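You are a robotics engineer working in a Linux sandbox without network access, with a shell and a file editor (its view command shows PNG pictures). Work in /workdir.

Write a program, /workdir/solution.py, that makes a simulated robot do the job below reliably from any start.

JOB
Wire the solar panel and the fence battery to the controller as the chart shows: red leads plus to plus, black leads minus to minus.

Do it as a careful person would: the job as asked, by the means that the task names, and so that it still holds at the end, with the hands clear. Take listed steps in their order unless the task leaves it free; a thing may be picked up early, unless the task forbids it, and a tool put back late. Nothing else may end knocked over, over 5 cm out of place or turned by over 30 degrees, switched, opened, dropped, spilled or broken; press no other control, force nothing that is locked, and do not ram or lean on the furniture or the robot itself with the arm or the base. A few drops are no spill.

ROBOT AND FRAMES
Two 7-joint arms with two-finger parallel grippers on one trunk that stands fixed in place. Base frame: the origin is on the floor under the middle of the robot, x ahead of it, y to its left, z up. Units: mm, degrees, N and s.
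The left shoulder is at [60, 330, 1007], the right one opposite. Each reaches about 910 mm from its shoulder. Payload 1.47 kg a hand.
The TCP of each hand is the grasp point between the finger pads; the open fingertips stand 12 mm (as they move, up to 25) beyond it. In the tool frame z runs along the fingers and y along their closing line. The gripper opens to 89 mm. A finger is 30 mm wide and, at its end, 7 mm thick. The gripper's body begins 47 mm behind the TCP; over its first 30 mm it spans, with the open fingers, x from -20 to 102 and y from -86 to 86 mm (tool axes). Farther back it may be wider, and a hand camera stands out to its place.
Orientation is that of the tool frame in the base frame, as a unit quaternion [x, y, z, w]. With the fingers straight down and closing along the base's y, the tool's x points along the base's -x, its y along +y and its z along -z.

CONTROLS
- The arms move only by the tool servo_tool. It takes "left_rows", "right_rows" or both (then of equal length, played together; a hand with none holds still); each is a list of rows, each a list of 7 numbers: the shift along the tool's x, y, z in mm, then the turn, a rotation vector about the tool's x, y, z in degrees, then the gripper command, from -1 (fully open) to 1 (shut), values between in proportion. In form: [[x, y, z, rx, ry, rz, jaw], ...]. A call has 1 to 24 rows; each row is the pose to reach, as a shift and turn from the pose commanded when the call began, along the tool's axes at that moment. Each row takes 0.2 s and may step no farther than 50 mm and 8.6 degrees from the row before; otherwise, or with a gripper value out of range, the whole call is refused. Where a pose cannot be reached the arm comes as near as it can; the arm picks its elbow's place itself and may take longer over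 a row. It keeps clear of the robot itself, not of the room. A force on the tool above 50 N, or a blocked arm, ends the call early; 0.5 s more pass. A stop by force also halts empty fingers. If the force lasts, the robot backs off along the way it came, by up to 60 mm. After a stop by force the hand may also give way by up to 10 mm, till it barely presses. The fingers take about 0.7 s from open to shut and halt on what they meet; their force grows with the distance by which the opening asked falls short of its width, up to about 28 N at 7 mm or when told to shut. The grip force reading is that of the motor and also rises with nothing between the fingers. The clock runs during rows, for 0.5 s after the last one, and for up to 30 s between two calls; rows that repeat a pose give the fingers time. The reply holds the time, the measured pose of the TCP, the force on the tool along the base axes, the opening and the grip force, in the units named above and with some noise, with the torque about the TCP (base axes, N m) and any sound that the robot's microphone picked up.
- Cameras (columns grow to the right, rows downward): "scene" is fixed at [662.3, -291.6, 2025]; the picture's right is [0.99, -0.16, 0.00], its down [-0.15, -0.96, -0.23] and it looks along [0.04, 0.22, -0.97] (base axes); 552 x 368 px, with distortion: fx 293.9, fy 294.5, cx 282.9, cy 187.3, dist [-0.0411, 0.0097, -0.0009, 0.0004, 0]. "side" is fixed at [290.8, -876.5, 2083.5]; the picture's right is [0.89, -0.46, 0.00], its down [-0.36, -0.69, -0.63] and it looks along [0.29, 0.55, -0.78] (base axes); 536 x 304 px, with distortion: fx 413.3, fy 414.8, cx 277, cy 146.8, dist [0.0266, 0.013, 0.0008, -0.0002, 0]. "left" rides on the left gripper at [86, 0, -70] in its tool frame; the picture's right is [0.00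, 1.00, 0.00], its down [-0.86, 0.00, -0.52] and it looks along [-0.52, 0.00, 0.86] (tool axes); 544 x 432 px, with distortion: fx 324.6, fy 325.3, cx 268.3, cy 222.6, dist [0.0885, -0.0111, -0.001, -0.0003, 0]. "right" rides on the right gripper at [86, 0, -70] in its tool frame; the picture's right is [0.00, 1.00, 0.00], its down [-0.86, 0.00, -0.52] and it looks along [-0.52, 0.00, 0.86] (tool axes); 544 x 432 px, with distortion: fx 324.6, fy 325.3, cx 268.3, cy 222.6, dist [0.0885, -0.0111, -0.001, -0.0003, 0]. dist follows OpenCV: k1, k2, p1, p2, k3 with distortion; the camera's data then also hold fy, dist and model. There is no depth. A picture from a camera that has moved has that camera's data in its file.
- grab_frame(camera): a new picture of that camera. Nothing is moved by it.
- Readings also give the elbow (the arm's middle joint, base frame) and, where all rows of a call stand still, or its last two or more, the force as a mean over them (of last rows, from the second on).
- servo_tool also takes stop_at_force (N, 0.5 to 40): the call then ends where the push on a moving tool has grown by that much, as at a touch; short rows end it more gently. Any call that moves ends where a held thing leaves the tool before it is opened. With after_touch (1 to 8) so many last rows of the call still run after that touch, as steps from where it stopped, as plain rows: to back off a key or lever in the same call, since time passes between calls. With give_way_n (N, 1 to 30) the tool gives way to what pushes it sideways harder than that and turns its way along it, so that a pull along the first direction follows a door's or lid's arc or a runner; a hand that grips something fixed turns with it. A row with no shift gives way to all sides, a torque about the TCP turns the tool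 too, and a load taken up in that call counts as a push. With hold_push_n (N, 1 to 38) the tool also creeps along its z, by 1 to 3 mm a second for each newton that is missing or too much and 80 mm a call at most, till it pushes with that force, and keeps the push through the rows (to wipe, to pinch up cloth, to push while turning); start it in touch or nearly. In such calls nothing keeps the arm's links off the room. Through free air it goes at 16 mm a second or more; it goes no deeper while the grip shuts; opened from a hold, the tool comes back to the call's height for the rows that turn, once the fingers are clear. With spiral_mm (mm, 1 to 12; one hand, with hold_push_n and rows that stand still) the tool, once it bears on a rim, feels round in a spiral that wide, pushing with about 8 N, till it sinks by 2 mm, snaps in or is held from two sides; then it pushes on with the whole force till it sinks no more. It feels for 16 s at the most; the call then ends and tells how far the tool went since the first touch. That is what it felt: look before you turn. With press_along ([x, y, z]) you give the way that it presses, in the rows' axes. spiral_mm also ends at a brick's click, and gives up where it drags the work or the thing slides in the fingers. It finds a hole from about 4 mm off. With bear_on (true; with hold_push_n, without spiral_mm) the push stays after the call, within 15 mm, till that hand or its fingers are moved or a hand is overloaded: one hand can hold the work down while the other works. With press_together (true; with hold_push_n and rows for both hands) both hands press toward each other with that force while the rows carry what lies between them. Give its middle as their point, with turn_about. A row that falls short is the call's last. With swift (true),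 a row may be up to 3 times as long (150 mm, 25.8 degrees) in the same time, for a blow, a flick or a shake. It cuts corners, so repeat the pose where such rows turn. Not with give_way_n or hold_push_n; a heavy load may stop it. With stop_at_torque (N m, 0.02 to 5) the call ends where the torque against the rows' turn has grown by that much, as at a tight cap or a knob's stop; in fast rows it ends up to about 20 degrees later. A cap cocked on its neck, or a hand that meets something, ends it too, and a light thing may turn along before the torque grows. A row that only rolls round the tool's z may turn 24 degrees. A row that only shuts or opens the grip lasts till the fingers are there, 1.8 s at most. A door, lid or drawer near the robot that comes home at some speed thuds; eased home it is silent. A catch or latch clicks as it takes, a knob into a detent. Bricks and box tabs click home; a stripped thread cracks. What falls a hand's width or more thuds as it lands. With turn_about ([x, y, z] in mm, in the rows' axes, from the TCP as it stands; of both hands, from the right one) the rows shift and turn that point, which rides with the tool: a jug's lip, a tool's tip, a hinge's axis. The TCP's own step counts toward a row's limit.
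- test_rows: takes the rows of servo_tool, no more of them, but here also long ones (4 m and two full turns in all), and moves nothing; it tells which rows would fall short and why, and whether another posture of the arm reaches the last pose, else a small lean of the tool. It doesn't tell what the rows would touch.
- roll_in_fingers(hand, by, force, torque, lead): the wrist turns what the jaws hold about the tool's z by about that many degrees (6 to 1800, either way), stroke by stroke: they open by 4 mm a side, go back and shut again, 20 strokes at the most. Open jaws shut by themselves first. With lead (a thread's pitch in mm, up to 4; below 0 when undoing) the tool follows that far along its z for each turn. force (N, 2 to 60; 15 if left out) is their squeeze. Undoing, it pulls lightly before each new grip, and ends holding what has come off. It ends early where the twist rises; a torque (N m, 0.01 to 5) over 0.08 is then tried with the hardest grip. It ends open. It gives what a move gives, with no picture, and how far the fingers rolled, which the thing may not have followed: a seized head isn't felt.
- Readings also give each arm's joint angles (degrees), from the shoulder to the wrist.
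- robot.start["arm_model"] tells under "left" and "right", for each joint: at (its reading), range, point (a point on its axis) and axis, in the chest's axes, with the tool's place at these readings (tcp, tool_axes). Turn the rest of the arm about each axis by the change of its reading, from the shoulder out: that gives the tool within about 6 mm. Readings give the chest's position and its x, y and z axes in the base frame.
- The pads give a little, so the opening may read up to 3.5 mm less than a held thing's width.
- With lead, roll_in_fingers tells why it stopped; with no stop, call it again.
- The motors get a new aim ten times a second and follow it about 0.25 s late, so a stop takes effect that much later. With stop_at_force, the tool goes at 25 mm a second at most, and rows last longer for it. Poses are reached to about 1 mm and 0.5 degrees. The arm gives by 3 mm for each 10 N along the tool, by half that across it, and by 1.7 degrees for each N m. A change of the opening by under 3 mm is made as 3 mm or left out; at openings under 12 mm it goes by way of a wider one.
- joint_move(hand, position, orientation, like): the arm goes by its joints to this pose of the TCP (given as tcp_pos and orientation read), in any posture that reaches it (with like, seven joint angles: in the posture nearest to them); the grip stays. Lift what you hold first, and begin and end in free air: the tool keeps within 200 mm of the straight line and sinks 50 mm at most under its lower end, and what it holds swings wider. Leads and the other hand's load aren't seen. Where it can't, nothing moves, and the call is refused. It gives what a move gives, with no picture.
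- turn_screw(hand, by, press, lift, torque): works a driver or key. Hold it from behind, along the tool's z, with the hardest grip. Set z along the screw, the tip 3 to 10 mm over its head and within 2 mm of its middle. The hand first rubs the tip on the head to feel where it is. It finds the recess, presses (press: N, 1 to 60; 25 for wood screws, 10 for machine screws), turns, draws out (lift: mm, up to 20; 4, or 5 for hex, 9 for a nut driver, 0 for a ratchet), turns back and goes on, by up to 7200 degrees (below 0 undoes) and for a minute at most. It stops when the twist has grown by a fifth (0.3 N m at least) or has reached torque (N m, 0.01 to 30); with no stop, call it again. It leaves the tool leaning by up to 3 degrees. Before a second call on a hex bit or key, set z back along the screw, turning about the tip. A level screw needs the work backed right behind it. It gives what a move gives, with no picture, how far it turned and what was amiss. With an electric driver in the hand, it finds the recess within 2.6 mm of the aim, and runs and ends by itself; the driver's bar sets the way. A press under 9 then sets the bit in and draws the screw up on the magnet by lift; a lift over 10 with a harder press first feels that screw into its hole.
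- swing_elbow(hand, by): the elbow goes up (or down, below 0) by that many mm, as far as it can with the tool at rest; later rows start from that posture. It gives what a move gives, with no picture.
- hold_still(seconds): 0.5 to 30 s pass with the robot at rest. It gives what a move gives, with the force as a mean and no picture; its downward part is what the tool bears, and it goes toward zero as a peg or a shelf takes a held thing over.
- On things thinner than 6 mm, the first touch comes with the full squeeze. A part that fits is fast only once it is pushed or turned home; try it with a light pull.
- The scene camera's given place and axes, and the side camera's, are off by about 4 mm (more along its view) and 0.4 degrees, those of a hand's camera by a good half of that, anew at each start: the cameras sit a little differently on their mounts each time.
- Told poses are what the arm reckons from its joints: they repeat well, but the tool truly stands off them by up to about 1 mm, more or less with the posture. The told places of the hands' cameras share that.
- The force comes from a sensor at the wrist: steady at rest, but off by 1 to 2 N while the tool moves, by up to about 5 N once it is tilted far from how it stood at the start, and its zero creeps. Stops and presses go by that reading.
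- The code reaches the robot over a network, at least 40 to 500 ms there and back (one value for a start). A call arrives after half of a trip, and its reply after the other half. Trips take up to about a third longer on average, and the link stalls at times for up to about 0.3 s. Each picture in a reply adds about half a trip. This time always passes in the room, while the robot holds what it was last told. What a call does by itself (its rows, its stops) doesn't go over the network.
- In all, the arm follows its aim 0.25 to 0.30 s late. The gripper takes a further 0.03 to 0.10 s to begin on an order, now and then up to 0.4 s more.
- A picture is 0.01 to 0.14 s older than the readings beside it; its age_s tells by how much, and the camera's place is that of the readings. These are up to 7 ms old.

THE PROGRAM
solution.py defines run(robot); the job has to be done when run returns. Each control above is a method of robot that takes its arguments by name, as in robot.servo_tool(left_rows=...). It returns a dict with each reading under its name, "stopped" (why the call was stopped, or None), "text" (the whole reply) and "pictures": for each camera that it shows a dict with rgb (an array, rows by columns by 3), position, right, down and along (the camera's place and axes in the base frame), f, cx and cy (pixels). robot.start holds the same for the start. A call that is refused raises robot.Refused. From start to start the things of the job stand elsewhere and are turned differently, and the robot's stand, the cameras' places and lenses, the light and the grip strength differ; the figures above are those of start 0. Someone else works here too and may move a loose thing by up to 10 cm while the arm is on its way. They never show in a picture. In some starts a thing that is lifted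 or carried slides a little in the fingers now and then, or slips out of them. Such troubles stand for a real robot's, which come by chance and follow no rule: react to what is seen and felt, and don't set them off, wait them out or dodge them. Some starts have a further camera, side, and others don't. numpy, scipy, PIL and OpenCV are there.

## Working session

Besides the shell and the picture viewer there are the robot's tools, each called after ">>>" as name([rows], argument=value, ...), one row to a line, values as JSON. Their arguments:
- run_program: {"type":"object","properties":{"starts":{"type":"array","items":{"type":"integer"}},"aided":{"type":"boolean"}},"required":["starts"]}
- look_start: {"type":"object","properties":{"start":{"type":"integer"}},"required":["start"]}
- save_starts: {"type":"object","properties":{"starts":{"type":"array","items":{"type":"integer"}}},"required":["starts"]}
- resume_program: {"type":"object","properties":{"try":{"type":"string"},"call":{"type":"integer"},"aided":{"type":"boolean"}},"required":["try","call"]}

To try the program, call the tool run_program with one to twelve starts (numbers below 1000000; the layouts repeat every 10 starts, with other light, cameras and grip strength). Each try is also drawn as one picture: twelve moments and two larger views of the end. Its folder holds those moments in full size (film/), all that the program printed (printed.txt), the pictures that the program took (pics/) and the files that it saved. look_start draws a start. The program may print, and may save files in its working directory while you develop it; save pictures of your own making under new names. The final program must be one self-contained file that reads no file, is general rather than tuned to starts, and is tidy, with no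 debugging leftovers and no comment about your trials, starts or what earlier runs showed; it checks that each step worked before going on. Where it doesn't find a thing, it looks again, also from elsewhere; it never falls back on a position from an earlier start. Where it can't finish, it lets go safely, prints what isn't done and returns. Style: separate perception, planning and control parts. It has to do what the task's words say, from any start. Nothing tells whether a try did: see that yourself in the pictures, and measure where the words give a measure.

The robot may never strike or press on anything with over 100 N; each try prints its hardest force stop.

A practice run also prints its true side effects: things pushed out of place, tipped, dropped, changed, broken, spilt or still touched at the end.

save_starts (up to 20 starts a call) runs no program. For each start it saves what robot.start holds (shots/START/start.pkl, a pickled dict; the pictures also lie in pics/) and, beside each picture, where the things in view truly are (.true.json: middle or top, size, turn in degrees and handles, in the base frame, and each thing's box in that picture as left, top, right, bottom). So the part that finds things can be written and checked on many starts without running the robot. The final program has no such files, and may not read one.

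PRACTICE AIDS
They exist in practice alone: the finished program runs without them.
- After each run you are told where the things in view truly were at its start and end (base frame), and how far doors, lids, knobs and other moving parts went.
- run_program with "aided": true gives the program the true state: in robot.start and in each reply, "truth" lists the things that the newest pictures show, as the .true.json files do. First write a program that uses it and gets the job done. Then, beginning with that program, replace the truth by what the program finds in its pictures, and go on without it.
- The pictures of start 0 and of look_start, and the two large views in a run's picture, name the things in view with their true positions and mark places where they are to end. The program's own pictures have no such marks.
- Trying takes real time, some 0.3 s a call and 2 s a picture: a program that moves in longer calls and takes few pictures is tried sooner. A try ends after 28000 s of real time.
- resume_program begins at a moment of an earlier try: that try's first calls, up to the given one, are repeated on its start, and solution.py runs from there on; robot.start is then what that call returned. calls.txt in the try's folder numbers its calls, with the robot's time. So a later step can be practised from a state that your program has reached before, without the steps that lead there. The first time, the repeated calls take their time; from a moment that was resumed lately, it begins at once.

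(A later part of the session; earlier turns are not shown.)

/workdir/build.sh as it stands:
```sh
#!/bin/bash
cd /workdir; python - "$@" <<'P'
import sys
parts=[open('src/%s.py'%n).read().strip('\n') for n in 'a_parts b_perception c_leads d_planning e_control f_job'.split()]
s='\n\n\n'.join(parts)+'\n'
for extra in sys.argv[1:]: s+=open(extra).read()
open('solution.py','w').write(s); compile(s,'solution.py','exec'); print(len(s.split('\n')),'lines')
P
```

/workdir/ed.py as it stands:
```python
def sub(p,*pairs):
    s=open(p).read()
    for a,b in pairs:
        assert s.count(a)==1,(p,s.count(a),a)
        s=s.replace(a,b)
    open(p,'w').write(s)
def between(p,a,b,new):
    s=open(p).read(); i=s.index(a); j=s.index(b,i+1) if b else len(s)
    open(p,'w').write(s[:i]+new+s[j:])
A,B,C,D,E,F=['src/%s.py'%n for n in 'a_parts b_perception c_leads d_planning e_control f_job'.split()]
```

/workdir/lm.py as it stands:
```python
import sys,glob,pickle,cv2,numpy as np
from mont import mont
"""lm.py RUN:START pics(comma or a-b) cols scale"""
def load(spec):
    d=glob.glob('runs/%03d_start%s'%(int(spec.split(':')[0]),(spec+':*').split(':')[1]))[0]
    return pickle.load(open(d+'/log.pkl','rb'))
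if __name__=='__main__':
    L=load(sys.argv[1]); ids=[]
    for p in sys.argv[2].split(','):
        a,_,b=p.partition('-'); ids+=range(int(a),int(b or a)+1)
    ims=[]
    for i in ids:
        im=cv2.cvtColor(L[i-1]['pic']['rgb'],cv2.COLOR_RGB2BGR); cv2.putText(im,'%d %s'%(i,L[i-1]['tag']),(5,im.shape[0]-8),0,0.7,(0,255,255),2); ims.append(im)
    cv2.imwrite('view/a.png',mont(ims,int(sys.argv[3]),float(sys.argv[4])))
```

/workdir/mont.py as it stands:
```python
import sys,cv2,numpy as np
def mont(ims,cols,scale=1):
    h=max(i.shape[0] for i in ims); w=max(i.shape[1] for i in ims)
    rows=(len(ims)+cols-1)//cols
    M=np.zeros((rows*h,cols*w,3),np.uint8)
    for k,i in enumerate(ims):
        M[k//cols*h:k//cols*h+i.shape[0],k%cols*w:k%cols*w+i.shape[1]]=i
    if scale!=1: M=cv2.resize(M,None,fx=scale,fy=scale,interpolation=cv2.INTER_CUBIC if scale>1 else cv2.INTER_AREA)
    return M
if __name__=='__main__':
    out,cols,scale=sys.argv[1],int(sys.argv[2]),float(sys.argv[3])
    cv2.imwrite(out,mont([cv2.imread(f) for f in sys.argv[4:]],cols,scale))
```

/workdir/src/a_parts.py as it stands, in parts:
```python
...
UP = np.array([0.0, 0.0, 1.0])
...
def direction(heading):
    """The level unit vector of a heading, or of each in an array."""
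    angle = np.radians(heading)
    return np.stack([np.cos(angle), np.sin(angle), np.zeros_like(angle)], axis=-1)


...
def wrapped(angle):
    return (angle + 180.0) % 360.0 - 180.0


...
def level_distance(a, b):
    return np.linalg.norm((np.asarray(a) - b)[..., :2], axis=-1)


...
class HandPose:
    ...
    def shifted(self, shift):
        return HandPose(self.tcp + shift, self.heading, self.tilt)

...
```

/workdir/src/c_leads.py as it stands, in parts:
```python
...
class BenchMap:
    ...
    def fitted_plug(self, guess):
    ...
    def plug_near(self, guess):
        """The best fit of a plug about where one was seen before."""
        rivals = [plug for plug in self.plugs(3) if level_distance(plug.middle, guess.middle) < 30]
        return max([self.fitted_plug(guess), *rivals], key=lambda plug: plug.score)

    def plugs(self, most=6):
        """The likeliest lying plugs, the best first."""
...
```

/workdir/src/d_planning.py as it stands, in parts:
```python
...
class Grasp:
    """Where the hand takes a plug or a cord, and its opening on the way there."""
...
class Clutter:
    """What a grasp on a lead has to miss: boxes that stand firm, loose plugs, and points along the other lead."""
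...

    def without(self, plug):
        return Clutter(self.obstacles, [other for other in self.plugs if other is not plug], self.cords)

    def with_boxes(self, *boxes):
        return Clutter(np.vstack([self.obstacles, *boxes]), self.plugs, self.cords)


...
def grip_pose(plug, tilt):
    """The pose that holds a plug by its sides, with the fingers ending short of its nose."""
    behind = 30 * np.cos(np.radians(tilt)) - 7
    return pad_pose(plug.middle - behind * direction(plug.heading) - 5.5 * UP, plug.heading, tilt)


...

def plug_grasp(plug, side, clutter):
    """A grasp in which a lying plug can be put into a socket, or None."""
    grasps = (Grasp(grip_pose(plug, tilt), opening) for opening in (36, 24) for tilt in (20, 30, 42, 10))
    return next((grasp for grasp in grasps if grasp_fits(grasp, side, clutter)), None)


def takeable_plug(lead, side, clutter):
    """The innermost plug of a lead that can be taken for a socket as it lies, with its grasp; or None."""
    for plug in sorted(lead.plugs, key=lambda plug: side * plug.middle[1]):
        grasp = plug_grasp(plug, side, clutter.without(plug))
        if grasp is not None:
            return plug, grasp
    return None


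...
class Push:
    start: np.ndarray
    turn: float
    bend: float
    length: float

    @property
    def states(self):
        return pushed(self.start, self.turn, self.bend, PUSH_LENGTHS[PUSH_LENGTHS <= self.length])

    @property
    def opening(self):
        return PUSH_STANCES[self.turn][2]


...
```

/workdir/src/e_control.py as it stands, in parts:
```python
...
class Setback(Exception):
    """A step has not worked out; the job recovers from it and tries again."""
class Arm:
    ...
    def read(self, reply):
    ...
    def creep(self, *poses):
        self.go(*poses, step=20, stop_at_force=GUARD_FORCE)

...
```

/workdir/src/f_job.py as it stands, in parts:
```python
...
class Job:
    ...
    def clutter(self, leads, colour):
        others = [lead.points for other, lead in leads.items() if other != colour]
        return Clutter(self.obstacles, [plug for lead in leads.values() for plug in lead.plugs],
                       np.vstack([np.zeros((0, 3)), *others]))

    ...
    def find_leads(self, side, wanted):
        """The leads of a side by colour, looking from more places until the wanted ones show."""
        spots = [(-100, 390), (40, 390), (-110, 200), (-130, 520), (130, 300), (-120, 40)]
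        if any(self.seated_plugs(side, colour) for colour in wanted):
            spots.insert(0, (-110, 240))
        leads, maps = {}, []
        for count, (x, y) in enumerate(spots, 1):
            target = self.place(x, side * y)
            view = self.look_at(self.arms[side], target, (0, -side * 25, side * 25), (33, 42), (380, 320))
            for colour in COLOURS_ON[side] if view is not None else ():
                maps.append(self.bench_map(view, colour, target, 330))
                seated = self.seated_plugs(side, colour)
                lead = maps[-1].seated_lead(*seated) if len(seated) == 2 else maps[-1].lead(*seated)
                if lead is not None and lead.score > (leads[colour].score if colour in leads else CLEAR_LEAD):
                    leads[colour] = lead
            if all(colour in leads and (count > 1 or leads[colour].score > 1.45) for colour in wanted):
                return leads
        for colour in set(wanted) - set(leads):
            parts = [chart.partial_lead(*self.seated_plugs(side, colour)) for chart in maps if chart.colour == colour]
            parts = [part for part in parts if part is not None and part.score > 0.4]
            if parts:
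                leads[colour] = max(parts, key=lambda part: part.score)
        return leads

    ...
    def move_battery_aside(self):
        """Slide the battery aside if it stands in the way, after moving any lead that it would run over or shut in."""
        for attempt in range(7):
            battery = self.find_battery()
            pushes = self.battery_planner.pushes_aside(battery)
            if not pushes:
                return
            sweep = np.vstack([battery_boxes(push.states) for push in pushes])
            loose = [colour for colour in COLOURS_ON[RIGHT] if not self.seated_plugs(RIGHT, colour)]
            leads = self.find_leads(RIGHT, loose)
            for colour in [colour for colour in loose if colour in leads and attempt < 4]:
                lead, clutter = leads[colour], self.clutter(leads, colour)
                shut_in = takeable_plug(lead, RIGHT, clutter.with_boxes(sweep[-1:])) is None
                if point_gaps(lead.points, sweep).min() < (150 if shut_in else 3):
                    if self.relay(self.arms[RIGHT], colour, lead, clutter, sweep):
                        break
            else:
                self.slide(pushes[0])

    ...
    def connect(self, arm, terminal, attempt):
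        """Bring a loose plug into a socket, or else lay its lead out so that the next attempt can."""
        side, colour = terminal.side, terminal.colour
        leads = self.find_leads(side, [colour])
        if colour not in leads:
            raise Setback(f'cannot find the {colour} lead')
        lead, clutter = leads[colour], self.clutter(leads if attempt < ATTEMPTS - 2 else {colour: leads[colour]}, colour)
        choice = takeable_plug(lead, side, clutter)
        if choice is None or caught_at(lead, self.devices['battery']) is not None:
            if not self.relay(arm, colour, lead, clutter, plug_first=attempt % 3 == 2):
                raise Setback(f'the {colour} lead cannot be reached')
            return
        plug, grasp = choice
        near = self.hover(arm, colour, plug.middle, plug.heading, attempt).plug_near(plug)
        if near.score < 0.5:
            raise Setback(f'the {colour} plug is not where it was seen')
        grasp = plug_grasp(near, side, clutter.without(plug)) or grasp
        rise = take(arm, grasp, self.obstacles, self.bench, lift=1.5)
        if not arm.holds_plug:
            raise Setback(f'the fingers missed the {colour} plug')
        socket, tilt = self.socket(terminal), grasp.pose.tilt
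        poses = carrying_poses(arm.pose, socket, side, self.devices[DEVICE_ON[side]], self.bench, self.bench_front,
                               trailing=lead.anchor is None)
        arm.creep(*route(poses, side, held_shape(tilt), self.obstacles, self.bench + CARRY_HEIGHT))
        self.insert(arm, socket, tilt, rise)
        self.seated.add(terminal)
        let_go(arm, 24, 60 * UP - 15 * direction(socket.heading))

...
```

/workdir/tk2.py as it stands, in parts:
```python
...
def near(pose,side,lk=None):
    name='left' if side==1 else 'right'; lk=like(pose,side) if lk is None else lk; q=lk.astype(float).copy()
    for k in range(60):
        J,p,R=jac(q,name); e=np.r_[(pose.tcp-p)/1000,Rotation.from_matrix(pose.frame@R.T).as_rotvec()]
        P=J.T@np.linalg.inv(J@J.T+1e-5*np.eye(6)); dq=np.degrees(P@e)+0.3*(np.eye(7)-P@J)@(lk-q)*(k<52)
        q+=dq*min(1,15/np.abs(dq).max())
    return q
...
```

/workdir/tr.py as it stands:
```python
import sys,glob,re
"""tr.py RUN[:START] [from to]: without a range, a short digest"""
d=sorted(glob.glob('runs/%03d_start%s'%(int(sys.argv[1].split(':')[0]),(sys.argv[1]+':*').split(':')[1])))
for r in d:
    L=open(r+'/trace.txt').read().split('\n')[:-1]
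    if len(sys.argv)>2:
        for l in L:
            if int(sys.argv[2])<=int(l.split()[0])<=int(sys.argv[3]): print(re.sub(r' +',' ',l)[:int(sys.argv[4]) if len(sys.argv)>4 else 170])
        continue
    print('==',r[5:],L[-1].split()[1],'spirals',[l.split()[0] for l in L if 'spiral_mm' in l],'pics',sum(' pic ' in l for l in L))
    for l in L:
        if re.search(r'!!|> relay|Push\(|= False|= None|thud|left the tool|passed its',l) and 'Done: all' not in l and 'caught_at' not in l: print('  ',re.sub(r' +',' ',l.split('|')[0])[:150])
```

>>> run_program(starts=[0,2,5,1,6,7,9], aided=true)

```text
start 0: the program ran to its end; ended at 833 s after 421 calls; force stops 0; side effects: none; picture: runs/029_start0/film.png
truly, at the start (base frame, mm): red lead middle [551.0, 420.0, 743.0]; red plug middle [646.0, 479.0, 747.0], turned -73.0 degrees; red plug middle [662.0, 427.0, 747.0], turned -73.0 degrees; black lead middle [586.0, 305.0, 743.0]; black plug middle [670.0, 377.0, 747.0], turned -63.0 degrees; black plug middle [695.0, 329.0, 747.0], turned -63.0 degrees; red lead middle [568.0, -335.0, 743.0]; red plug middle [676.0, -307.0, 747.0], turned -89.0 degrees; red plug middle [677.0, -361.0, 747.0], turned -89.0 degrees; black lead middle [718.0, -381.0, 743.0]; black plug middle [784.0, -286.0, 747.0], turned -69.0 degrees; black plug middle [803.0, -336.0, 747.0], turned -69.0 degrees; fence battery middle [653.0, -105.0, 793.0], turned -68.0 degrees
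truly, at the end (base frame, mm): red lead middle [583.0, 191.0, 761.0]; red plug middle [686.0, 266.0, 778.0], turned -90.0 degrees; red plug middle [686.0, 115.0, 778.0], turned -91.0 degrees; black lead middle [584.0, 145.0, 759.0]; black plug middle [686.0, 221.0, 778.0], turned -90.0 degrees; black plug middle [687.0, 70.0, 778.0], turned -90.0 degrees; red lead middle [560.0, -79.0, 779.0]; red plug middle [604.0, -159.0, 778.0], turned 126.0 degrees; red plug middle [687.0, 10.0, 778.0], turned -89.0 degrees; black lead middle [590.0, -119.0, 772.0]; black plug middle [686.0, -35.0, 778.0], turned -91.0 degrees; black plug middle [626.0, -198.0, 778.0], turned -60.0 degrees
Setback at the controller's battery minus socket: the hand met something
Done: all eight plugs are seated.
TRUTH r[686, 266, 778]/0 r[686, 115, 778]/-1 b[686, 221, 778]/0~91 b[687, 70, 778]/0~91 r[604, -159, 778]/-144 r[687, 10, 778]/1 b[686, -35, 778]/-1 b[626, -198, 778]/30 BAT[668, -148, 793]/31
time 832.6 calls 421

start 2: the program ran to its end; ended at 748 s after 368 calls; force stops 0; side effects: none; picture: runs/029_start2/film.png
truly, at the start (base frame, mm): red lead middle [598.0, 600.0, 743.0]; red plug middle [708.0, 582.0, 747.0], turned -113.0 degrees; red plug middle [687.0, 532.0, 747.0], turned -113.0 degrees; black lead middle [576.0, 284.0, 743.0]; black plug middle [648.0, 369.0, 747.0], turned -54.0 degrees; black plug middle [679.0, 325.0, 747.0], turned -54.0 degrees; red lead middle [788.0, -142.0, 743.0]; red plug middle [890.0, -188.0, 747.0], turned -128.0 degrees; red plug middle [855.0, -229.0, 747.0], turned -128.0 degrees; black lead middle [694.0, -511.0, 743.0]; black plug middle [764.0, -425.0, 747.0], turned -53.0 degrees; black plug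 middle [797.0, -468.0, 747.0], turned -53.0 degrees; fence battery middle [624.0, -88.0, 793.0], turned -70.0 degrees
truly, at the end (base frame, mm): red lead middle [584.0, 191.0, 761.0]; red plug middle [686.0, 266.0, 778.0], turned -90.0 degrees; red plug middle [686.0, 115.0, 778.0], turned -90.0 degrees; black lead middle [584.0, 145.0, 759.0]; black plug middle [686.0, 220.0, 778.0], turned -90.0 degrees; black plug middle [686.0, 70.0, 778.0], turned -90.0 degrees; red lead middle [553.0, -52.0, 761.0]; red plug middle [560.0, -129.0, 778.0], turned -56.0 degrees; red plug middle [687.0, 10.0, 778.0], turned -89.0 degrees; black lead middle [555.0, -83.0, 769.0]; black plug middle [586.0, -165.0, 778.0], turned -55.0 degrees; black plug middle [687.0, -34.0, 778.0], turned -91.0 degrees
Done: all eight plugs are seated.
TRUTH r[686, 266, 778]/0~91 r[686, 115, 778]/0 b[686, 220, 778]/0 b[686, 70, 778]/0 r[560, -129, 778]/34 r[687, 10, 778]/1 b[586, -165, 778]/35 b[687, -34, 778]/-1 BAT[623, -112, 793]/35
time 747.7 calls 368

start 5: the program ran to its end; ended at 866 s after 392 calls; force stops 0; side effects: none; picture: runs/029_start5/film.png
truly, at the start (base frame, mm): red lead middle [758.0, 412.0, 743.0]; red plug middle [842.0, 485.0, 747.0], turned -63.0 degrees; red plug middle [867.0, 437.0, 747.0], turned -63.0 degrees; black lead middle [578.0, 452.0, 743.0]; black plug middle [689.0, 451.0, 747.0], turned -104.0 degrees; black plug middle [675.0, 399.0, 747.0], turned -104.0 degrees; red lead middle [559.0, -270.0, 743.0]; red plug middle [669.0, -285.0, 747.0], turned -111.0 degrees; red plug middle [649.0, -335.0, 747.0], turned -111.0 degrees; black lead middle [662.0, -422.0, 743.0]; black plug middle [772.0, -434.0,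 747.0], turned -110.0 degrees; black plug middle [753.0, -485.0, 747.0], turned -110.0 degrees
truly, at the end (base frame, mm): red lead middle [591.0, 198.0, 772.0]; red plug middle [686.0, 115.0, 778.0], turned -90.0 degrees; red plug middle [686.0, 265.0, 778.0], turned 3.0 degrees; black lead middle [584.0, 145.0, 759.0]; black plug middle [686.0, 221.0, 778.0], turned -90.0 degrees; black plug middle [687.0, 69.0, 778.0], turned -90.0 degrees; red lead middle [577.0, -21.0, 770.0]; red plug middle [647.0, -110.0, 778.0], turned -174.0 degrees; red plug middle [686.0, 10.0, 778.0], turned -90.0 degrees; black lead middle [573.0, -52.0, 762.0]; black plug middle [616.0, -144.0, 778.0], turned -132.0 degrees; black plug middle [687.0, -35.0, 777.0], turned -89.0 degrees; fence battery middle [676.0, -167.0, 793.0], turned -132.0 degrees
Setback at the controller's panel plus socket: the red plug is not where it was seen
Setback at the controller's panel plus socket: the red plug is not where it was seen
Done: all eight plugs are seated.
TRUTH r[686, 115, 778]/0~91 r[686, 265, 778]/93~91 b[686, 221, 778]/0~91 b[687, 69, 778]/0 r[647, -110, 778]/-84~91 r[686, 10, 778]/0 b[616, -144, 778]/-42 b[687, -35, 777]/1~91 BAT[676, -167, 793]/-42
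time 865.8 calls 392

start 1: the program ran to its end; ended at 620 s after 309 calls; force stops 0; side effects: none; picture: runs/029_start1/film.png
truly, at the start (base frame, mm): red lead middle [770.0, 485.0, 743.0]; red plug middle [881.0, 474.0, 747.0], turned -110.0 degrees; red plug middle [863.0, 423.0, 747.0], turned -110.0 degrees; black lead middle [542.0, 328.0, 743.0]; black plug middle [641.0, 377.0, 747.0], turned -78.0 degrees; black plug middle [652.0, 324.0, 747.0], turned -78.0 degrees; red lead middle [615.0, -298.0, 743.0]; red plug middle [726.0, -301.0, 747.0], turned -106.0 degrees; red plug middle [712.0, -353.0, 747.0], turned -106.0 degrees; black lead middle [665.0, -406.0, 743.0]; black plug middle [775.0, -414.0, 747.0], turned -108.0 degrees; black plug middle [759.0, -465.0, 747.0], turned -108.0 degrees; fence battery middle [749.0, -187.0, 793.0], turned -101.0 degrees
truly, at the end (base frame, mm): red lead middle [584.0, 190.0, 761.0]; red plug middle [686.0, 266.0, 778.0], turned -90.0 degrees; red plug middle [687.0, 115.0, 778.0], turned -90.0 degrees; black lead middle [584.0, 145.0, 759.0]; black plug middle [686.0, 220.0, 778.0], turned -90.0 degrees; black plug middle [687.0, 70.0, 778.0], turned -90.0 degrees; red lead middle [596.0, -75.0, 771.0]; red plug middle [694.0, -154.0, 778.0], turned 113.0 degrees; red plug middle [687.0, 10.0, 778.0], turned -90.0 degrees; black lead middle [602.0, -113.0, 766.0]; black plug middle [685.0, -198.0, 778.0], turned -101.0 degrees; black plug middle [687.0, -35.0, 778.0], turned -90.0 degrees
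Done: all eight plugs are seated.
TRUTH r[686, 266, 778]/0~91 r[687, 115, 778]/0 b[686, 220, 778]/0 b[687, 70, 778]/0 r[694, -154, 778]/-157 r[687, 10, 778]/0 b[685, -198, 778]/-11 b[687, -35, 778]/0 BAT[749, -187, 793]/-11
time 619.6 calls 309

start 6: the program ran to its end; ended at 584 s after 301 calls; force stops 0; side effects: none; picture: runs/029_start6/film.png
truly, at the start (base frame, mm): red lead middle [665.0, 463.0, 743.0]; red plug middle [741.0, 544.0, 747.0], turned -57.0 degrees; red plug middle [771.0, 499.0, 747.0], turned -57.0 degrees; black lead middle [593.0, 415.0, 744.0]; black plug middle [703.0, 415.0, 747.0], turned -105.0 degrees; black plug middle [690.0, 359.0, 747.0], turned -106.0 degrees; red lead middle [667.0, -312.0, 743.0]; red plug middle [777.0, -296.0, 747.0], turned -96.0 degrees; red plug middle [772.0, -350.0, 747.0], turned -96.0 degrees; black lead middle [749.0, -511.0, 743.0]; black plug middle [842.0, -452.0, 747.0], turned -72.0 degrees; black plug middle [859.0, -503.0, 747.0], turned -72.0 degrees; fence battery middle [774.0, -178.0, 793.0], turned -91.0 degrees
truly, at the end (base frame, mm): red lead middle [583.0, 190.0, 761.0]; red plug middle [686.0, 265.0, 778.0], turned -90.0 degrees; red plug middle [686.0, 115.0, 778.0], turned -90.0 degrees; black lead middle [585.0, 145.0, 759.0]; black plug middle [686.0, 220.0, 778.0], turned -90.0 degrees; black plug middle [687.0, 70.0, 778.0], turned -90.0 degrees; red lead middle [607.0, -85.0, 770.0]; red plug middle [714.0, -154.0, 778.0], turned -127.0 degrees; red plug middle [686.0, 10.0, 778.0], turned -90.0 degrees; black lead middle [615.0, -120.0, 769.0]; black plug middle [714.0, -199.0, 778.0], turned -92.0 degrees; black plug middle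 [686.0, -35.0, 778.0], turned -90.0 degrees
Done: all eight plugs are seated.
TRUTH r[686, 265, 778]/0 r[686, 115, 778]/0 b[686, 220, 778]/0 b[687, 70, 778]/0 r[714, -154, 778]/-37 r[686, 10, 778]/0 b[714, -199, 778]/-2 b[686, -35, 778]/0 BAT[774, -178, 793]/-1
time 583.6 calls 301

start 7: the program ran to its end; ended at 645 s after 305 calls; force stops 0; side effects: none; picture: runs/029_start7/film.png
truly, at the start (base frame, mm): red lead middle [581.0, 502.0, 743.0]; red plug middle [674.0, 562.0, 747.0], turned -69.0 degrees; red plug middle [688.0, 520.0, 747.0], turned -68.0 degrees; black lead middle [648.0, 441.0, 743.0]; black plug middle [756.0, 466.0, 747.0], turned -91.0 degrees; black plug middle [755.0, 412.0, 747.0], turned -91.0 degrees; red lead middle [669.0, -348.0, 743.0]; red plug middle [759.0, -283.0, 747.0], turned -68.0 degrees; red plug middle [779.0, -334.0, 747.0], turned -68.0 degrees; black lead middle [801.0, -357.0, 743.0]; black plug middle [904.0, -306.0, 747.0], turned -107.0 degrees; black plug middle [888.0, -358.0, 747.0], turned -107.0 degrees
truly, at the end (base frame, mm): red lead middle [584.0, 190.0, 761.0]; red plug middle [686.0, 265.0, 778.0], turned -90.0 degrees; red plug middle [686.0, 114.0, 778.0], turned -90.0 degrees; black lead middle [584.0, 145.0, 759.0]; black plug middle [686.0, 220.0, 778.0], turned -90.0 degrees; black plug middle [687.0, 70.0, 778.0], turned -90.0 degrees; red lead middle [606.0, -50.0, 762.0]; red plug middle [687.0, 10.0, 778.0], turned -90.0 degrees; red plug middle [714.0, -143.0, 778.0], turned -91.0 degrees; black lead middle [636.0, -94.0, 764.0]; black plug middle [687.0, -35.0, 778.0], turned -89.0 degrees; black plug middle [715.0, -188.0, 778.0], turned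 -91.0 degrees
Done: all eight plugs are seated.
TRUTH r[686, 265, 778]/0 r[686, 114, 778]/0 b[686, 220, 778]/0 b[687, 70, 778]/0~91 r[687, 10, 778]/0 r[714, -143, 778]/-1 b[687, -35, 778]/1~89 b[715, -188, 778]/-1~91
time 644.6 calls 305

start 9: the program ran to its end; ended at 673 s after 302 calls; force stops 0; side effects: none; picture: runs/029_start9/film.png
truly, at the start (base frame, mm): red lead middle [615.0, 555.0, 743.0]; red plug middle [725.0, 570.0, 747.0], turned -96.0 degrees; red plug middle [719.0, 516.0, 747.0], turned -96.0 degrees; black lead middle [625.0, 337.0, 743.0]; black plug middle [710.0, 409.0, 747.0], turned -63.0 degrees; black plug middle [734.0, 361.0, 747.0], turned -63.0 degrees; red lead middle [547.0, -276.0, 743.0]; red plug middle [635.0, -208.0, 747.0], turned -66.0 degrees; red plug middle [657.0, -257.0, 747.0], turned -66.0 degrees; black lead middle [786.0, -461.0, 743.0]; black plug middle [881.0, -403.0, 747.0], turned -72.0 degrees; black plug middle [897.0, -454.0, 747.0], turned -72.0 degrees
truly, at the end (base frame, mm): red lead middle [583.0, 192.0, 764.0]; red plug middle [686.0, 266.0, 778.0], turned -90.0 degrees; red plug middle [686.0, 115.0, 778.0], turned -90.0 degrees; black lead middle [592.0, 148.0, 771.0]; black plug middle [687.0, 70.0, 778.0], turned -90.0 degrees; black plug middle [687.0, 220.0, 778.0], turned -40.0 degrees; red lead middle [596.0, -68.0, 760.0]; red plug middle [686.0, 10.0, 778.0], turned -90.0 degrees; red plug middle [710.0, -139.0, 778.0], turned -91.0 degrees; black lead middle [616.0, -113.0, 766.0]; black plug middle [711.0, -184.0, 778.0], turned -91.0 degrees; black plug middle [687.0, -35.0, 778.0], turned -89.0 degrees
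Done: all eight plugs are seated.
TRUTH r[686, 266, 778]/0 r[686, 115, 778]/0 b[687, 70, 778]/0 b[687, 220, 778]/50 r[686, 10, 778]/0~91 r[710, -139, 778]/-1 b[711, -184, 778]/-1 b[687, -35, 778]/1~89 BAT[772, -162, 793]/0
time 673.1 calls 302
```

```bash
cd /workdir; cp -r src old/src_029; python tr.py 29; grep -n "tracked_battery" runs/029_start0/trace.txt | tail -4 | cut -c1-90
```

```text
== 029_start0 833s spirals ['228'] pics 54
    17 28s pushes_aside = [Push(270 0.00 100)] 
    152 299s > relay black L(P([ 638.4 -364. 750.4] -82 s0.82) s1.43)
    183 364s !! Setback at the controller's battery minus socket: the hand met something
    253 506s pushes_back = [Push(90 0.15 60)] 
== 029_start1 620s spirals [] pics 42
== 029_start2 748s spirals [] pics 46
    17 28s pushes_aside = [Push(270 0.00 120)] 
    23 40s > relay red L(P([ 853.6 -229.1 748.3] -38 s1.22) P([ 888.4 -189.3 748.3] -38 s1.19) s2.04)
    38 95s pushes_aside = [Push(270 0.00 120)] 
    201 435s pushes_back = [Push(90 0.15 100)] 
== 029_start5 866s spirals ['146'] pics 52
    20 36s pushes_aside = [Push(0 -0.45 40)] 
    33 71s . [ 628.5 -119.3 788.8] f [-2.2 0.6 -0.4] w 82.5 stopped in row 2 (right hand): the held thing left the tool;
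    299 677s !! Setback at the controller's panel plus socket: the red plug is not where it was seen
    317 702s !! Setback at the controller's panel plus socket: the red plug is not where it was seen
== 029_start6 584s spirals [] pics 40
== 029_start7 645s spirals [] pics 41
== 029_start9 673s spirals ['41', '72'] pics 40
165: 166   334s    tracked_battery = battery([ 648.8 -216.9  781.4] 22.4) | r[646, 479, 74
200: 202   392s    tracked_battery = battery([ 648.9 -216.9  781.4] 22.1) | r[646, 479, 74
254: 253   506s    tracked_battery = battery([ 648.7 -216.6  781.4] 22.2) | r[646, 479, 74
266: 273   542s    tracked_battery = battery([ 625.7 -170.8  781.4] 30.9) | r[646, 479, 74
```

```bash
cd /workdir; python tr.py 29:0 170 184 230 | cut -c1-250; python tr.py 29:0 253 274 150; python tr.py 29:5 285 335 260 | grep -v " \. \|elbow"
```

```text
 171 341s elbow by 40 left 4 q [-99 61 115 133 -76 62 46] [ 552.9 -352.7 1017.4]
 172 341s pic 26 find_leads H([ 553. -353. 1017.] -0 33) q [-99 61 115 133 -76 62 46]
 172 341s find_leads = {red:L( s1.91), black:L(P([ 670.6 -296.6 750.4] 38 s0.73) s1.32)} | r[646, 479, 747]/17 r[662, 427, 747]/17 b[670, 377, 747]/27 b[695, 329, 747]/27 r[629, -201, 778]/-154 r[687, 10, 778]/0 b[670, -299, 749]/
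 172 341s caught_at = None 
 174 345s . [ 627.4 -302.5 889.8] f [ 0.1 -0.5 0. ] w 88.4 
 175 345s pic 27 hover H([ 627. -302. 890.] 9 33) q [-76 62 88 125 -93 48 49]
 175 345s plug_near = P([ 668.8 -299.8 750.4] 36 s0.77) | r[646, 479, 747]/17 r[662, 427, 747]/17 b[670, 377, 747]/27 b[695, 329, 747]/27 r[629, -201, 778]/-154 r[687, 10, 778]/0 b[670, -299, 749]/-54~80 b[645, -244, 778]/22~89 BA
 175 345s > take G(H([ 652. -312. 773.] 36 42) 36) 743.4
 176 346s . [ 627.3 -302.7 893.4] f [ 0.1 -0.4 0. ] w 36.4 
 178 349s elbow by 80 left 4 q [-77 60 78 121 -68 24 0] [ 652.1 -311.8 892.9]
 181 358s . [ 651.6 -311.6 768.3] f [0.2 0. 1.1] w 36.4 
 182 359s . [ 651.2 -311.4 768.7] f [-1. -0.1 1.6] w 13.9 
 182 359s take = -4.8 
 183 364s . [ 652.6 -312.3 849.8] f [-0.1 -0.6 -1.2] w 13.9 stopped in row 6 (right hand): the force on the tool changed
 183 364s !! Setback at the controller's battery minus socket: the hand met something
 183 364s > recover
 253 506s pic 35 find_battery H([ 540. -261. 930.] 22 58) q [ -97 63 92 146 -130 24 69]
 253 506s tracked_battery = battery([ 648.7 -216.6 781.4] 22.2) | r[646, 479, 747]/17 r[662, 427, 747]/17 b[670, 377, 747]/27 b[695, 329, 747]/27 r[62
 253 506s pushes_back = [Push(90 0.15 60)] 
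 257 512s elbow by 59 left -5 q [-80 55 98 120 -56 54 2] [ 598.1 -275.1 973.4]
 259 515s elbow by 29 left 2 q [-56 59 82 90 -45 69 -48] [ 666.9 -285.3 933.4]
 262 524s . [ 722.6 -240.3 830. ] f [ 10. -14. -1.4] w 50.0 
 262 524s SHORT at H([ 723. -240. 830.] 119 11) q [-26. 72. 70. 57. -53. 84. -94.] goal [H([ 730. -286. 829.] 112 12), H([ 728. -276. 829.] 114 12), H
 263 526s . [ 715.8 -226.7 830.2] f [ 8. -14.6 -0.8] w 50.0 
 264 527s . [ 718. -226.3 829.5] f [ 1.4 -5.2 0.5] w 50.0 
 265 528s . [ 720.7 -231.5 829.4] f [ 0. -0.2 0. ] w 50.0 
 266 529s . [ 722. -237.4 830.7] f [ 0. -0.4 0.4] w 50.0 
 272 542s elbow by 86 left 1 q [ -95 60 89 145 -128 15 62] [ 524.6 -231.7 929.7]
 273 542s pic 36 find_battery H([ 525. -232. 930.] 31 58) q [ -95 60 89 145 -128 15 62]
 273 542s tracked_battery = battery([ 625.7 -170.8 781.4] 30.9) | r[646, 479, 747]/17 r[662, 427, 747]/17 b[670, 377, 747]/27 b[695, 329, 747]/27 r[60
 273 542s pushes_back = [] 
 273 542s > check_sockets -1
 285 656s push_home = True 
 286 658s holds_against_pull = True 
 287 660s plug_in = True 
 291 668s > connect the controller's panel plus socket 0
 294 670s pic 37 find_leads H([ 554. 432. 1015.] 0 33) q [-107 61 112 131 -72 58 34]
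 294 670s find_leads = {black:L( s1.45), red:L(P([836.5 486. 748. ] 30 s1.09) P([832.1 420. 748. ] 26 s0.58) s1.67)} | r[842, 485, 747]/27 r[867, 437, 747]/27 b[686, 221, 778]/0~91 b[687, 69, 778]/0 r[647, -110, 778]/-84~91 r[686, 10, 778]/0 b[616, -144, 778]/
 294 670s caught_at = None 
 299 677s pic 38 hover H([790. 421. 888.] -0 33) q [-54 64 68 85 -77 43 30]
 299 677s plug_near = P([822.5 419.2 748. ] 40 s0.32) | r[842, 485, 747]/27 r[867, 437, 747]/27 b[686, 221, 778]/0~91 b[687, 69, 778]/0 r[647, -110, 778]/-84~91 r[686, 10, 778]/0 b[616, -144, 778]/-42 b[687, -35, 777]/1~91 BAT[676, -167, 793]/-42
 299 677s !! Setback at the controller's panel plus socket: the red plug is not where it was seen
 299 677s > recover
 300 679s > check_sockets 1
 306 687s pic 39 check_sockets H([612. 70. 897.] 1 48) q [ -40 58 85 122 -116 67 97]
 306 687s plug_is_seated = True 
 308 689s pic 40 check_sockets H([612. 222. 898.] 0 48) q [ -69 59 89 134 -120 54 87]
 308 689s plug_is_seated = True 
 310 694s > connect the controller's panel plus socket 1
 313 696s pic 41 find_leads H([ 554. 432. 1015.] -0 33) q [-109 58 112 131 -70 55 33]
 313 696s find_leads = {black:L( s1.45), red:L(P([838.5 486.6 748. ] 27 s1.10) P([833.5 421. 748. ] 26 s0.59) s1.73)} | r[842, 485, 747]/27 r[867, 437, 747]/27 b[686, 221, 778]/0~91 b[687, 69, 778]/0 r[647, -110, 778]/-84~91 r[686, 10, 778]/0 b[616, -144, 778]
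 313 696s caught_at = None 
 317 702s pic 42 hover H([791. 420. 887.] 0 33) q [-55 67 73 84 -82 47 31]
 317 702s plug_near = P([823.1 419.4 748. ] 40 s0.33) | r[842, 485, 747]/27 r[867, 437, 747]/27 b[686, 221, 778]/0~91 b[687, 69, 778]/0 r[647, -110, 778]/-84~91 r[686, 10, 778]/0 b[616, -144, 778]/-42 b[687, -35, 777]/1~91 BAT[676, -167, 793]/-42
 317 702s !! Setback at the controller's panel plus socket: the red plug is not where it was seen
 317 702s > recover
 318 704s > check_sockets 1
 322 710s pic 43 check_sockets H([611. 70. 899.] 0 48) q [ -40 60 86 122 -117 68 96]
 322 710s plug_is_seated = True 
 324 712s pic 44 check_sockets H([611. 222. 897.] 0 48) q [ -69 61 90 134 -121 55 87]
 324 712s plug_is_seated = True 
 326 716s > connect the controller's panel plus socket 2
 329 719s pic 45 find_leads H([ 554. 432. 1016.] 0 33) q [-107 61 112 131 -72 58 34]
 329 719s find_leads = {black:L( s1.45), red:L(P([838.1 486.2 748. ] 28 s1.09) P([830.9 419. 748. ] 26 s0.57) s1.66)} | r[842, 485, 747]/27 r[867, 437, 747]/27 b[686, 221, 778]/0~91 b[687, 69, 778]/0 r[647, -110, 778]/-84~91 r[686, 10, 778]/0 b[616, -144, 778]
 329 719s caught_at = None 
 334 726s pic 46 hover H([795. 486. 887.] -2 33) q [-56 66 68 79 -71 43 18]
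 334 726s plug_near = P([842.9 486. 748. ] 28 s1.20) | r[842, 485, 747]/27 r[867, 437, 747]/27 b[686, 221, 778]/0~91 b[687, 69, 778]/0 r[647, -110, 778]/-84~91 r[686, 10, 778]/0 b[616, -144, 778]/-42 b[687, -35, 777]/1~91 BAT[676, -167, 793]/-42
 334 726s > take G(H([826. 477. 772.] 28 30) 36) 741.0
```

```bash
cd /workdir; python lm.py 29:5 37,38 2 1; cp view/a.png view/b.png;  python lm.py 29:0 23,24,26,27 2 1; python tr.py 29:0 150 162 200 | grep -v elbow
```

```text
 152 299s pic 23 find_leads H([ 552. -352. 1018.] -0 33) q [-99 62 115 133 -76 63 46]
 152 299s find_leads = {red:L( s1.92), black:L(P([ 638.4 -364. 750.4] -82 s0.82) s1.43)} | r[646, 479, 747]/17 r[662, 427, 747]/17 b[670, 377, 747]/27 b[695, 329, 747]/27 r[629, -201, 778]/-156 r[687,
 152 299s > relay black L(P([ 638.4 -364. 750.4] -82 s0.82) s1.43)
 152 299s caught_at = None 
 152 299s laying_place = [ 627.3 -342.7 743.4] 
 152 299s > laying_poses [ 627.3 -342.7 743.4] Handle([ 618. -305. 746.] hang 91 cord) G(H([ 612. -303. 774.] -19 35) 26) -1
 152 299s > take G(H([ 612. -303. 774.] -19 35) 26) 743.4
 156 311s . [ 611.7 -303. 769.4] f [ 0. -0.2 0.6] w 25.5 stopped in row 13 (right hand): the force on the tool change
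 157 312s . [ 611.9 -303.1 770.1] f [ 0.1 -0.3 0.1] w 25.5 
 158 313s . [ 611.9 -303. 770.1] f [ 0.4 -0.2 0.2] w 3.1 
 158 313s take = -3.8 
 160 326s . [ 547.5 -344.7 780.2] f [-0.2 -0.5 0. ] w 23.1 
```

View /workdir/view/b.png

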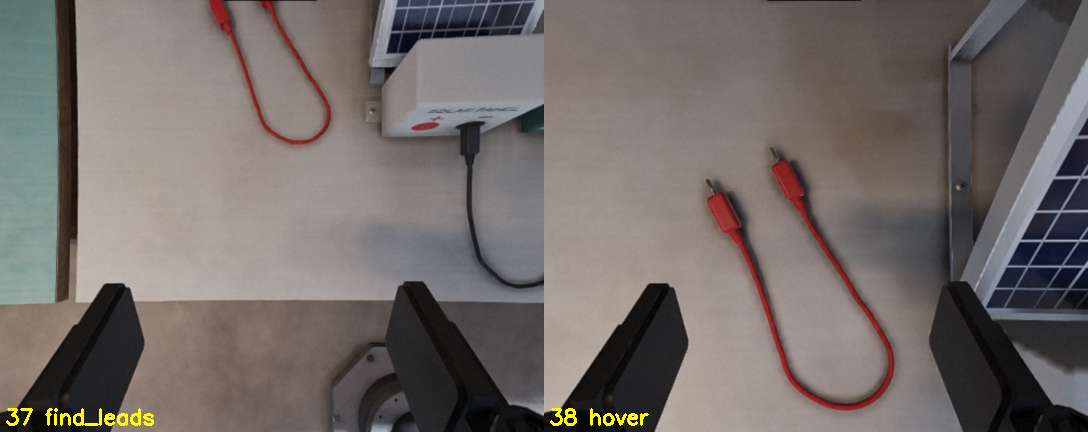

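View /workdir/view/a.png

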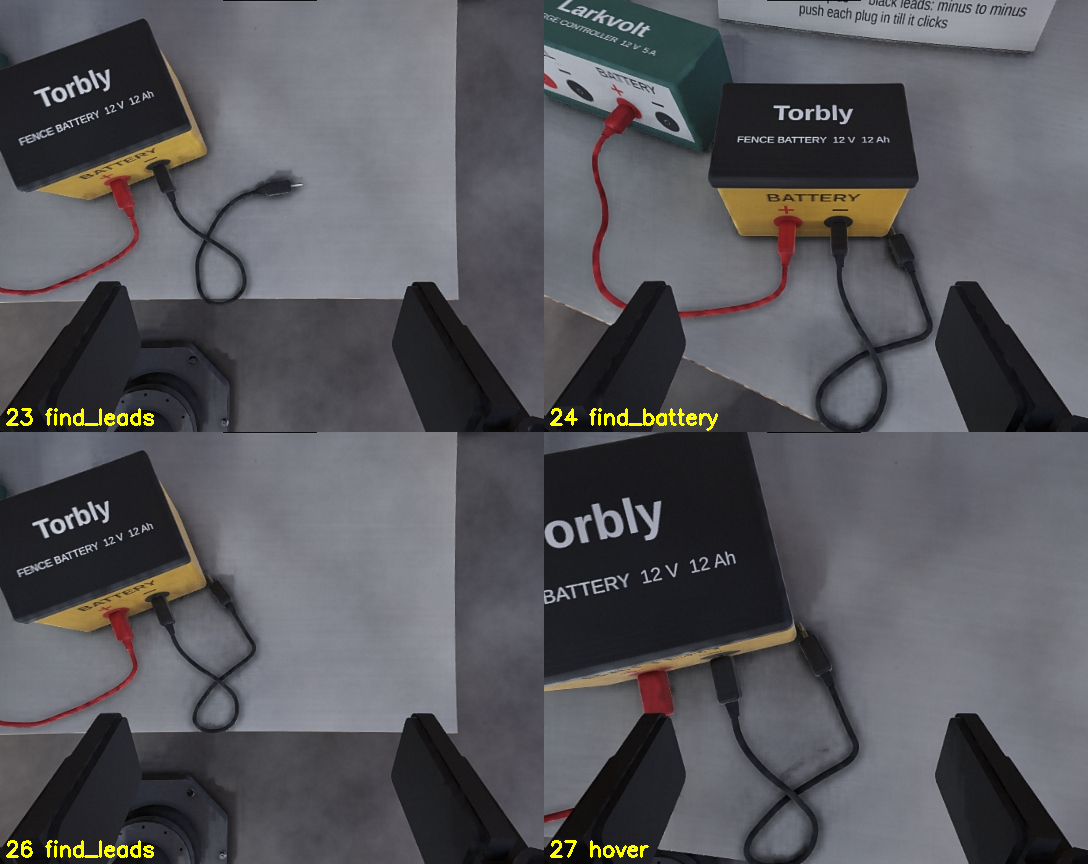

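```bash
cd /workdir; cat > /tmp/e1.py <<'P'
exec(open('ed.py').read())
sub(C,('''        rivals = [plug for plug in self.plugs(3) if level_distance(plug.middle, guess.middle) < 30]
        return max([self.fitted_plug(guess), *rivals], key=lambda plug: plug.score)
''','''        return max([self.fitted_plug(guess), *self.plugs(3)],
                   key=lambda plug: plug.score - 0.015 * max(level_distance(plug.middle, guess.middle) - 25, 0))
'''))
sub(D,('''def plug_grasp(plug, side, clutter):
    """A grasp in which a lying plug can be put into a socket, or None."""
    grasps = (Grasp(grip_pose(plug, tilt), opening) for opening in (36, 24) for tilt in (20, 30, 42, 10))
''','''def plug_grasp(plug, side, clutter, kind):
    """A grasp in which a lying plug can be put into a socket on a kind of device, or None."""
    tilts = (20, 30, 42, 10) if kind == 'battery' else (20, 30, 42, 10, -2)     # the camera has to pass over its top
    grasps = (Grasp(grip_pose(plug, tilt), opening) for opening in (36, 24) for tilt in tilts)
'''),
("def takeable_plug(lead, side, clutter):","def takeable_plug(lead, side, clutter, kind):"),
("plug_grasp(plug, side, clutter.without(plug))","plug_grasp(plug, side, clutter.without(plug), kind)"),
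('''    def without(self, plug):
        return Clutter(self.obstacles, [other for other in self.plugs if other is not plug], self.cords)
''','''    def without(self, plug):
        others = [other for other in self.plugs if plug is None or level_distance(other.middle, plug.middle) > 12]
        return Clutter(self.obstacles, others, self.cords)
'''))
sub(F,("clutter.with_boxes(sweep[-1:])) is None","clutter.with_boxes(sweep[-1:]), 'battery') is None"),
("takeable_plug(lead, side, clutter)","takeable_plug(lead, side, clutter, terminal.kind)"),
('''            if all(colour in leads and (count > 1 or leads[colour].score > 1.45) for colour in wanted):
''','''            if all(colour in leads and (count > 1 or leads[colour].beyond_doubt) for colour in wanted):
'''),
('''        if near.score < 0.5:
            raise Setback(f'the {colour} plug is not where it was seen')
        grasp = plug_grasp(near, side, clutter.without(plug)) or grasp
''','''        if level_distance(near.middle, plug.middle) < 8 and abs(wrapped(near.heading - plug.heading)) < 15:
            grasp = Grasp(grip_pose(near, grasp.pose.tilt), grasp.opening)
        else:
            grasp = plug_grasp(near, side, clutter.without(plug).without(near), terminal.kind)
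        if near.score < 0.5 or grasp is None:
            raise Setback(f'the {colour} plug is not where it was seen')
'''),
('''        socket, tilt = self.socket(terminal), grasp.pose.tilt
''','''        arm.creep(arm.pose.shifted(10 * UP - 10 * direction(near.heading)))
        socket, tilt = self.socket(terminal), grasp.pose.tilt
'''))
sub(A,('''    @property
    def points(self):
        tips''','''    @property
    def beyond_doubt(self):
        return self.score > 1.45 and all(plug.score > 0.7 for plug in self.plugs)

    @property
    def points(self):
        tips'''))
P
python /tmp/e1.py && ./build.sh dev.py
```

```text
1737 lines
```

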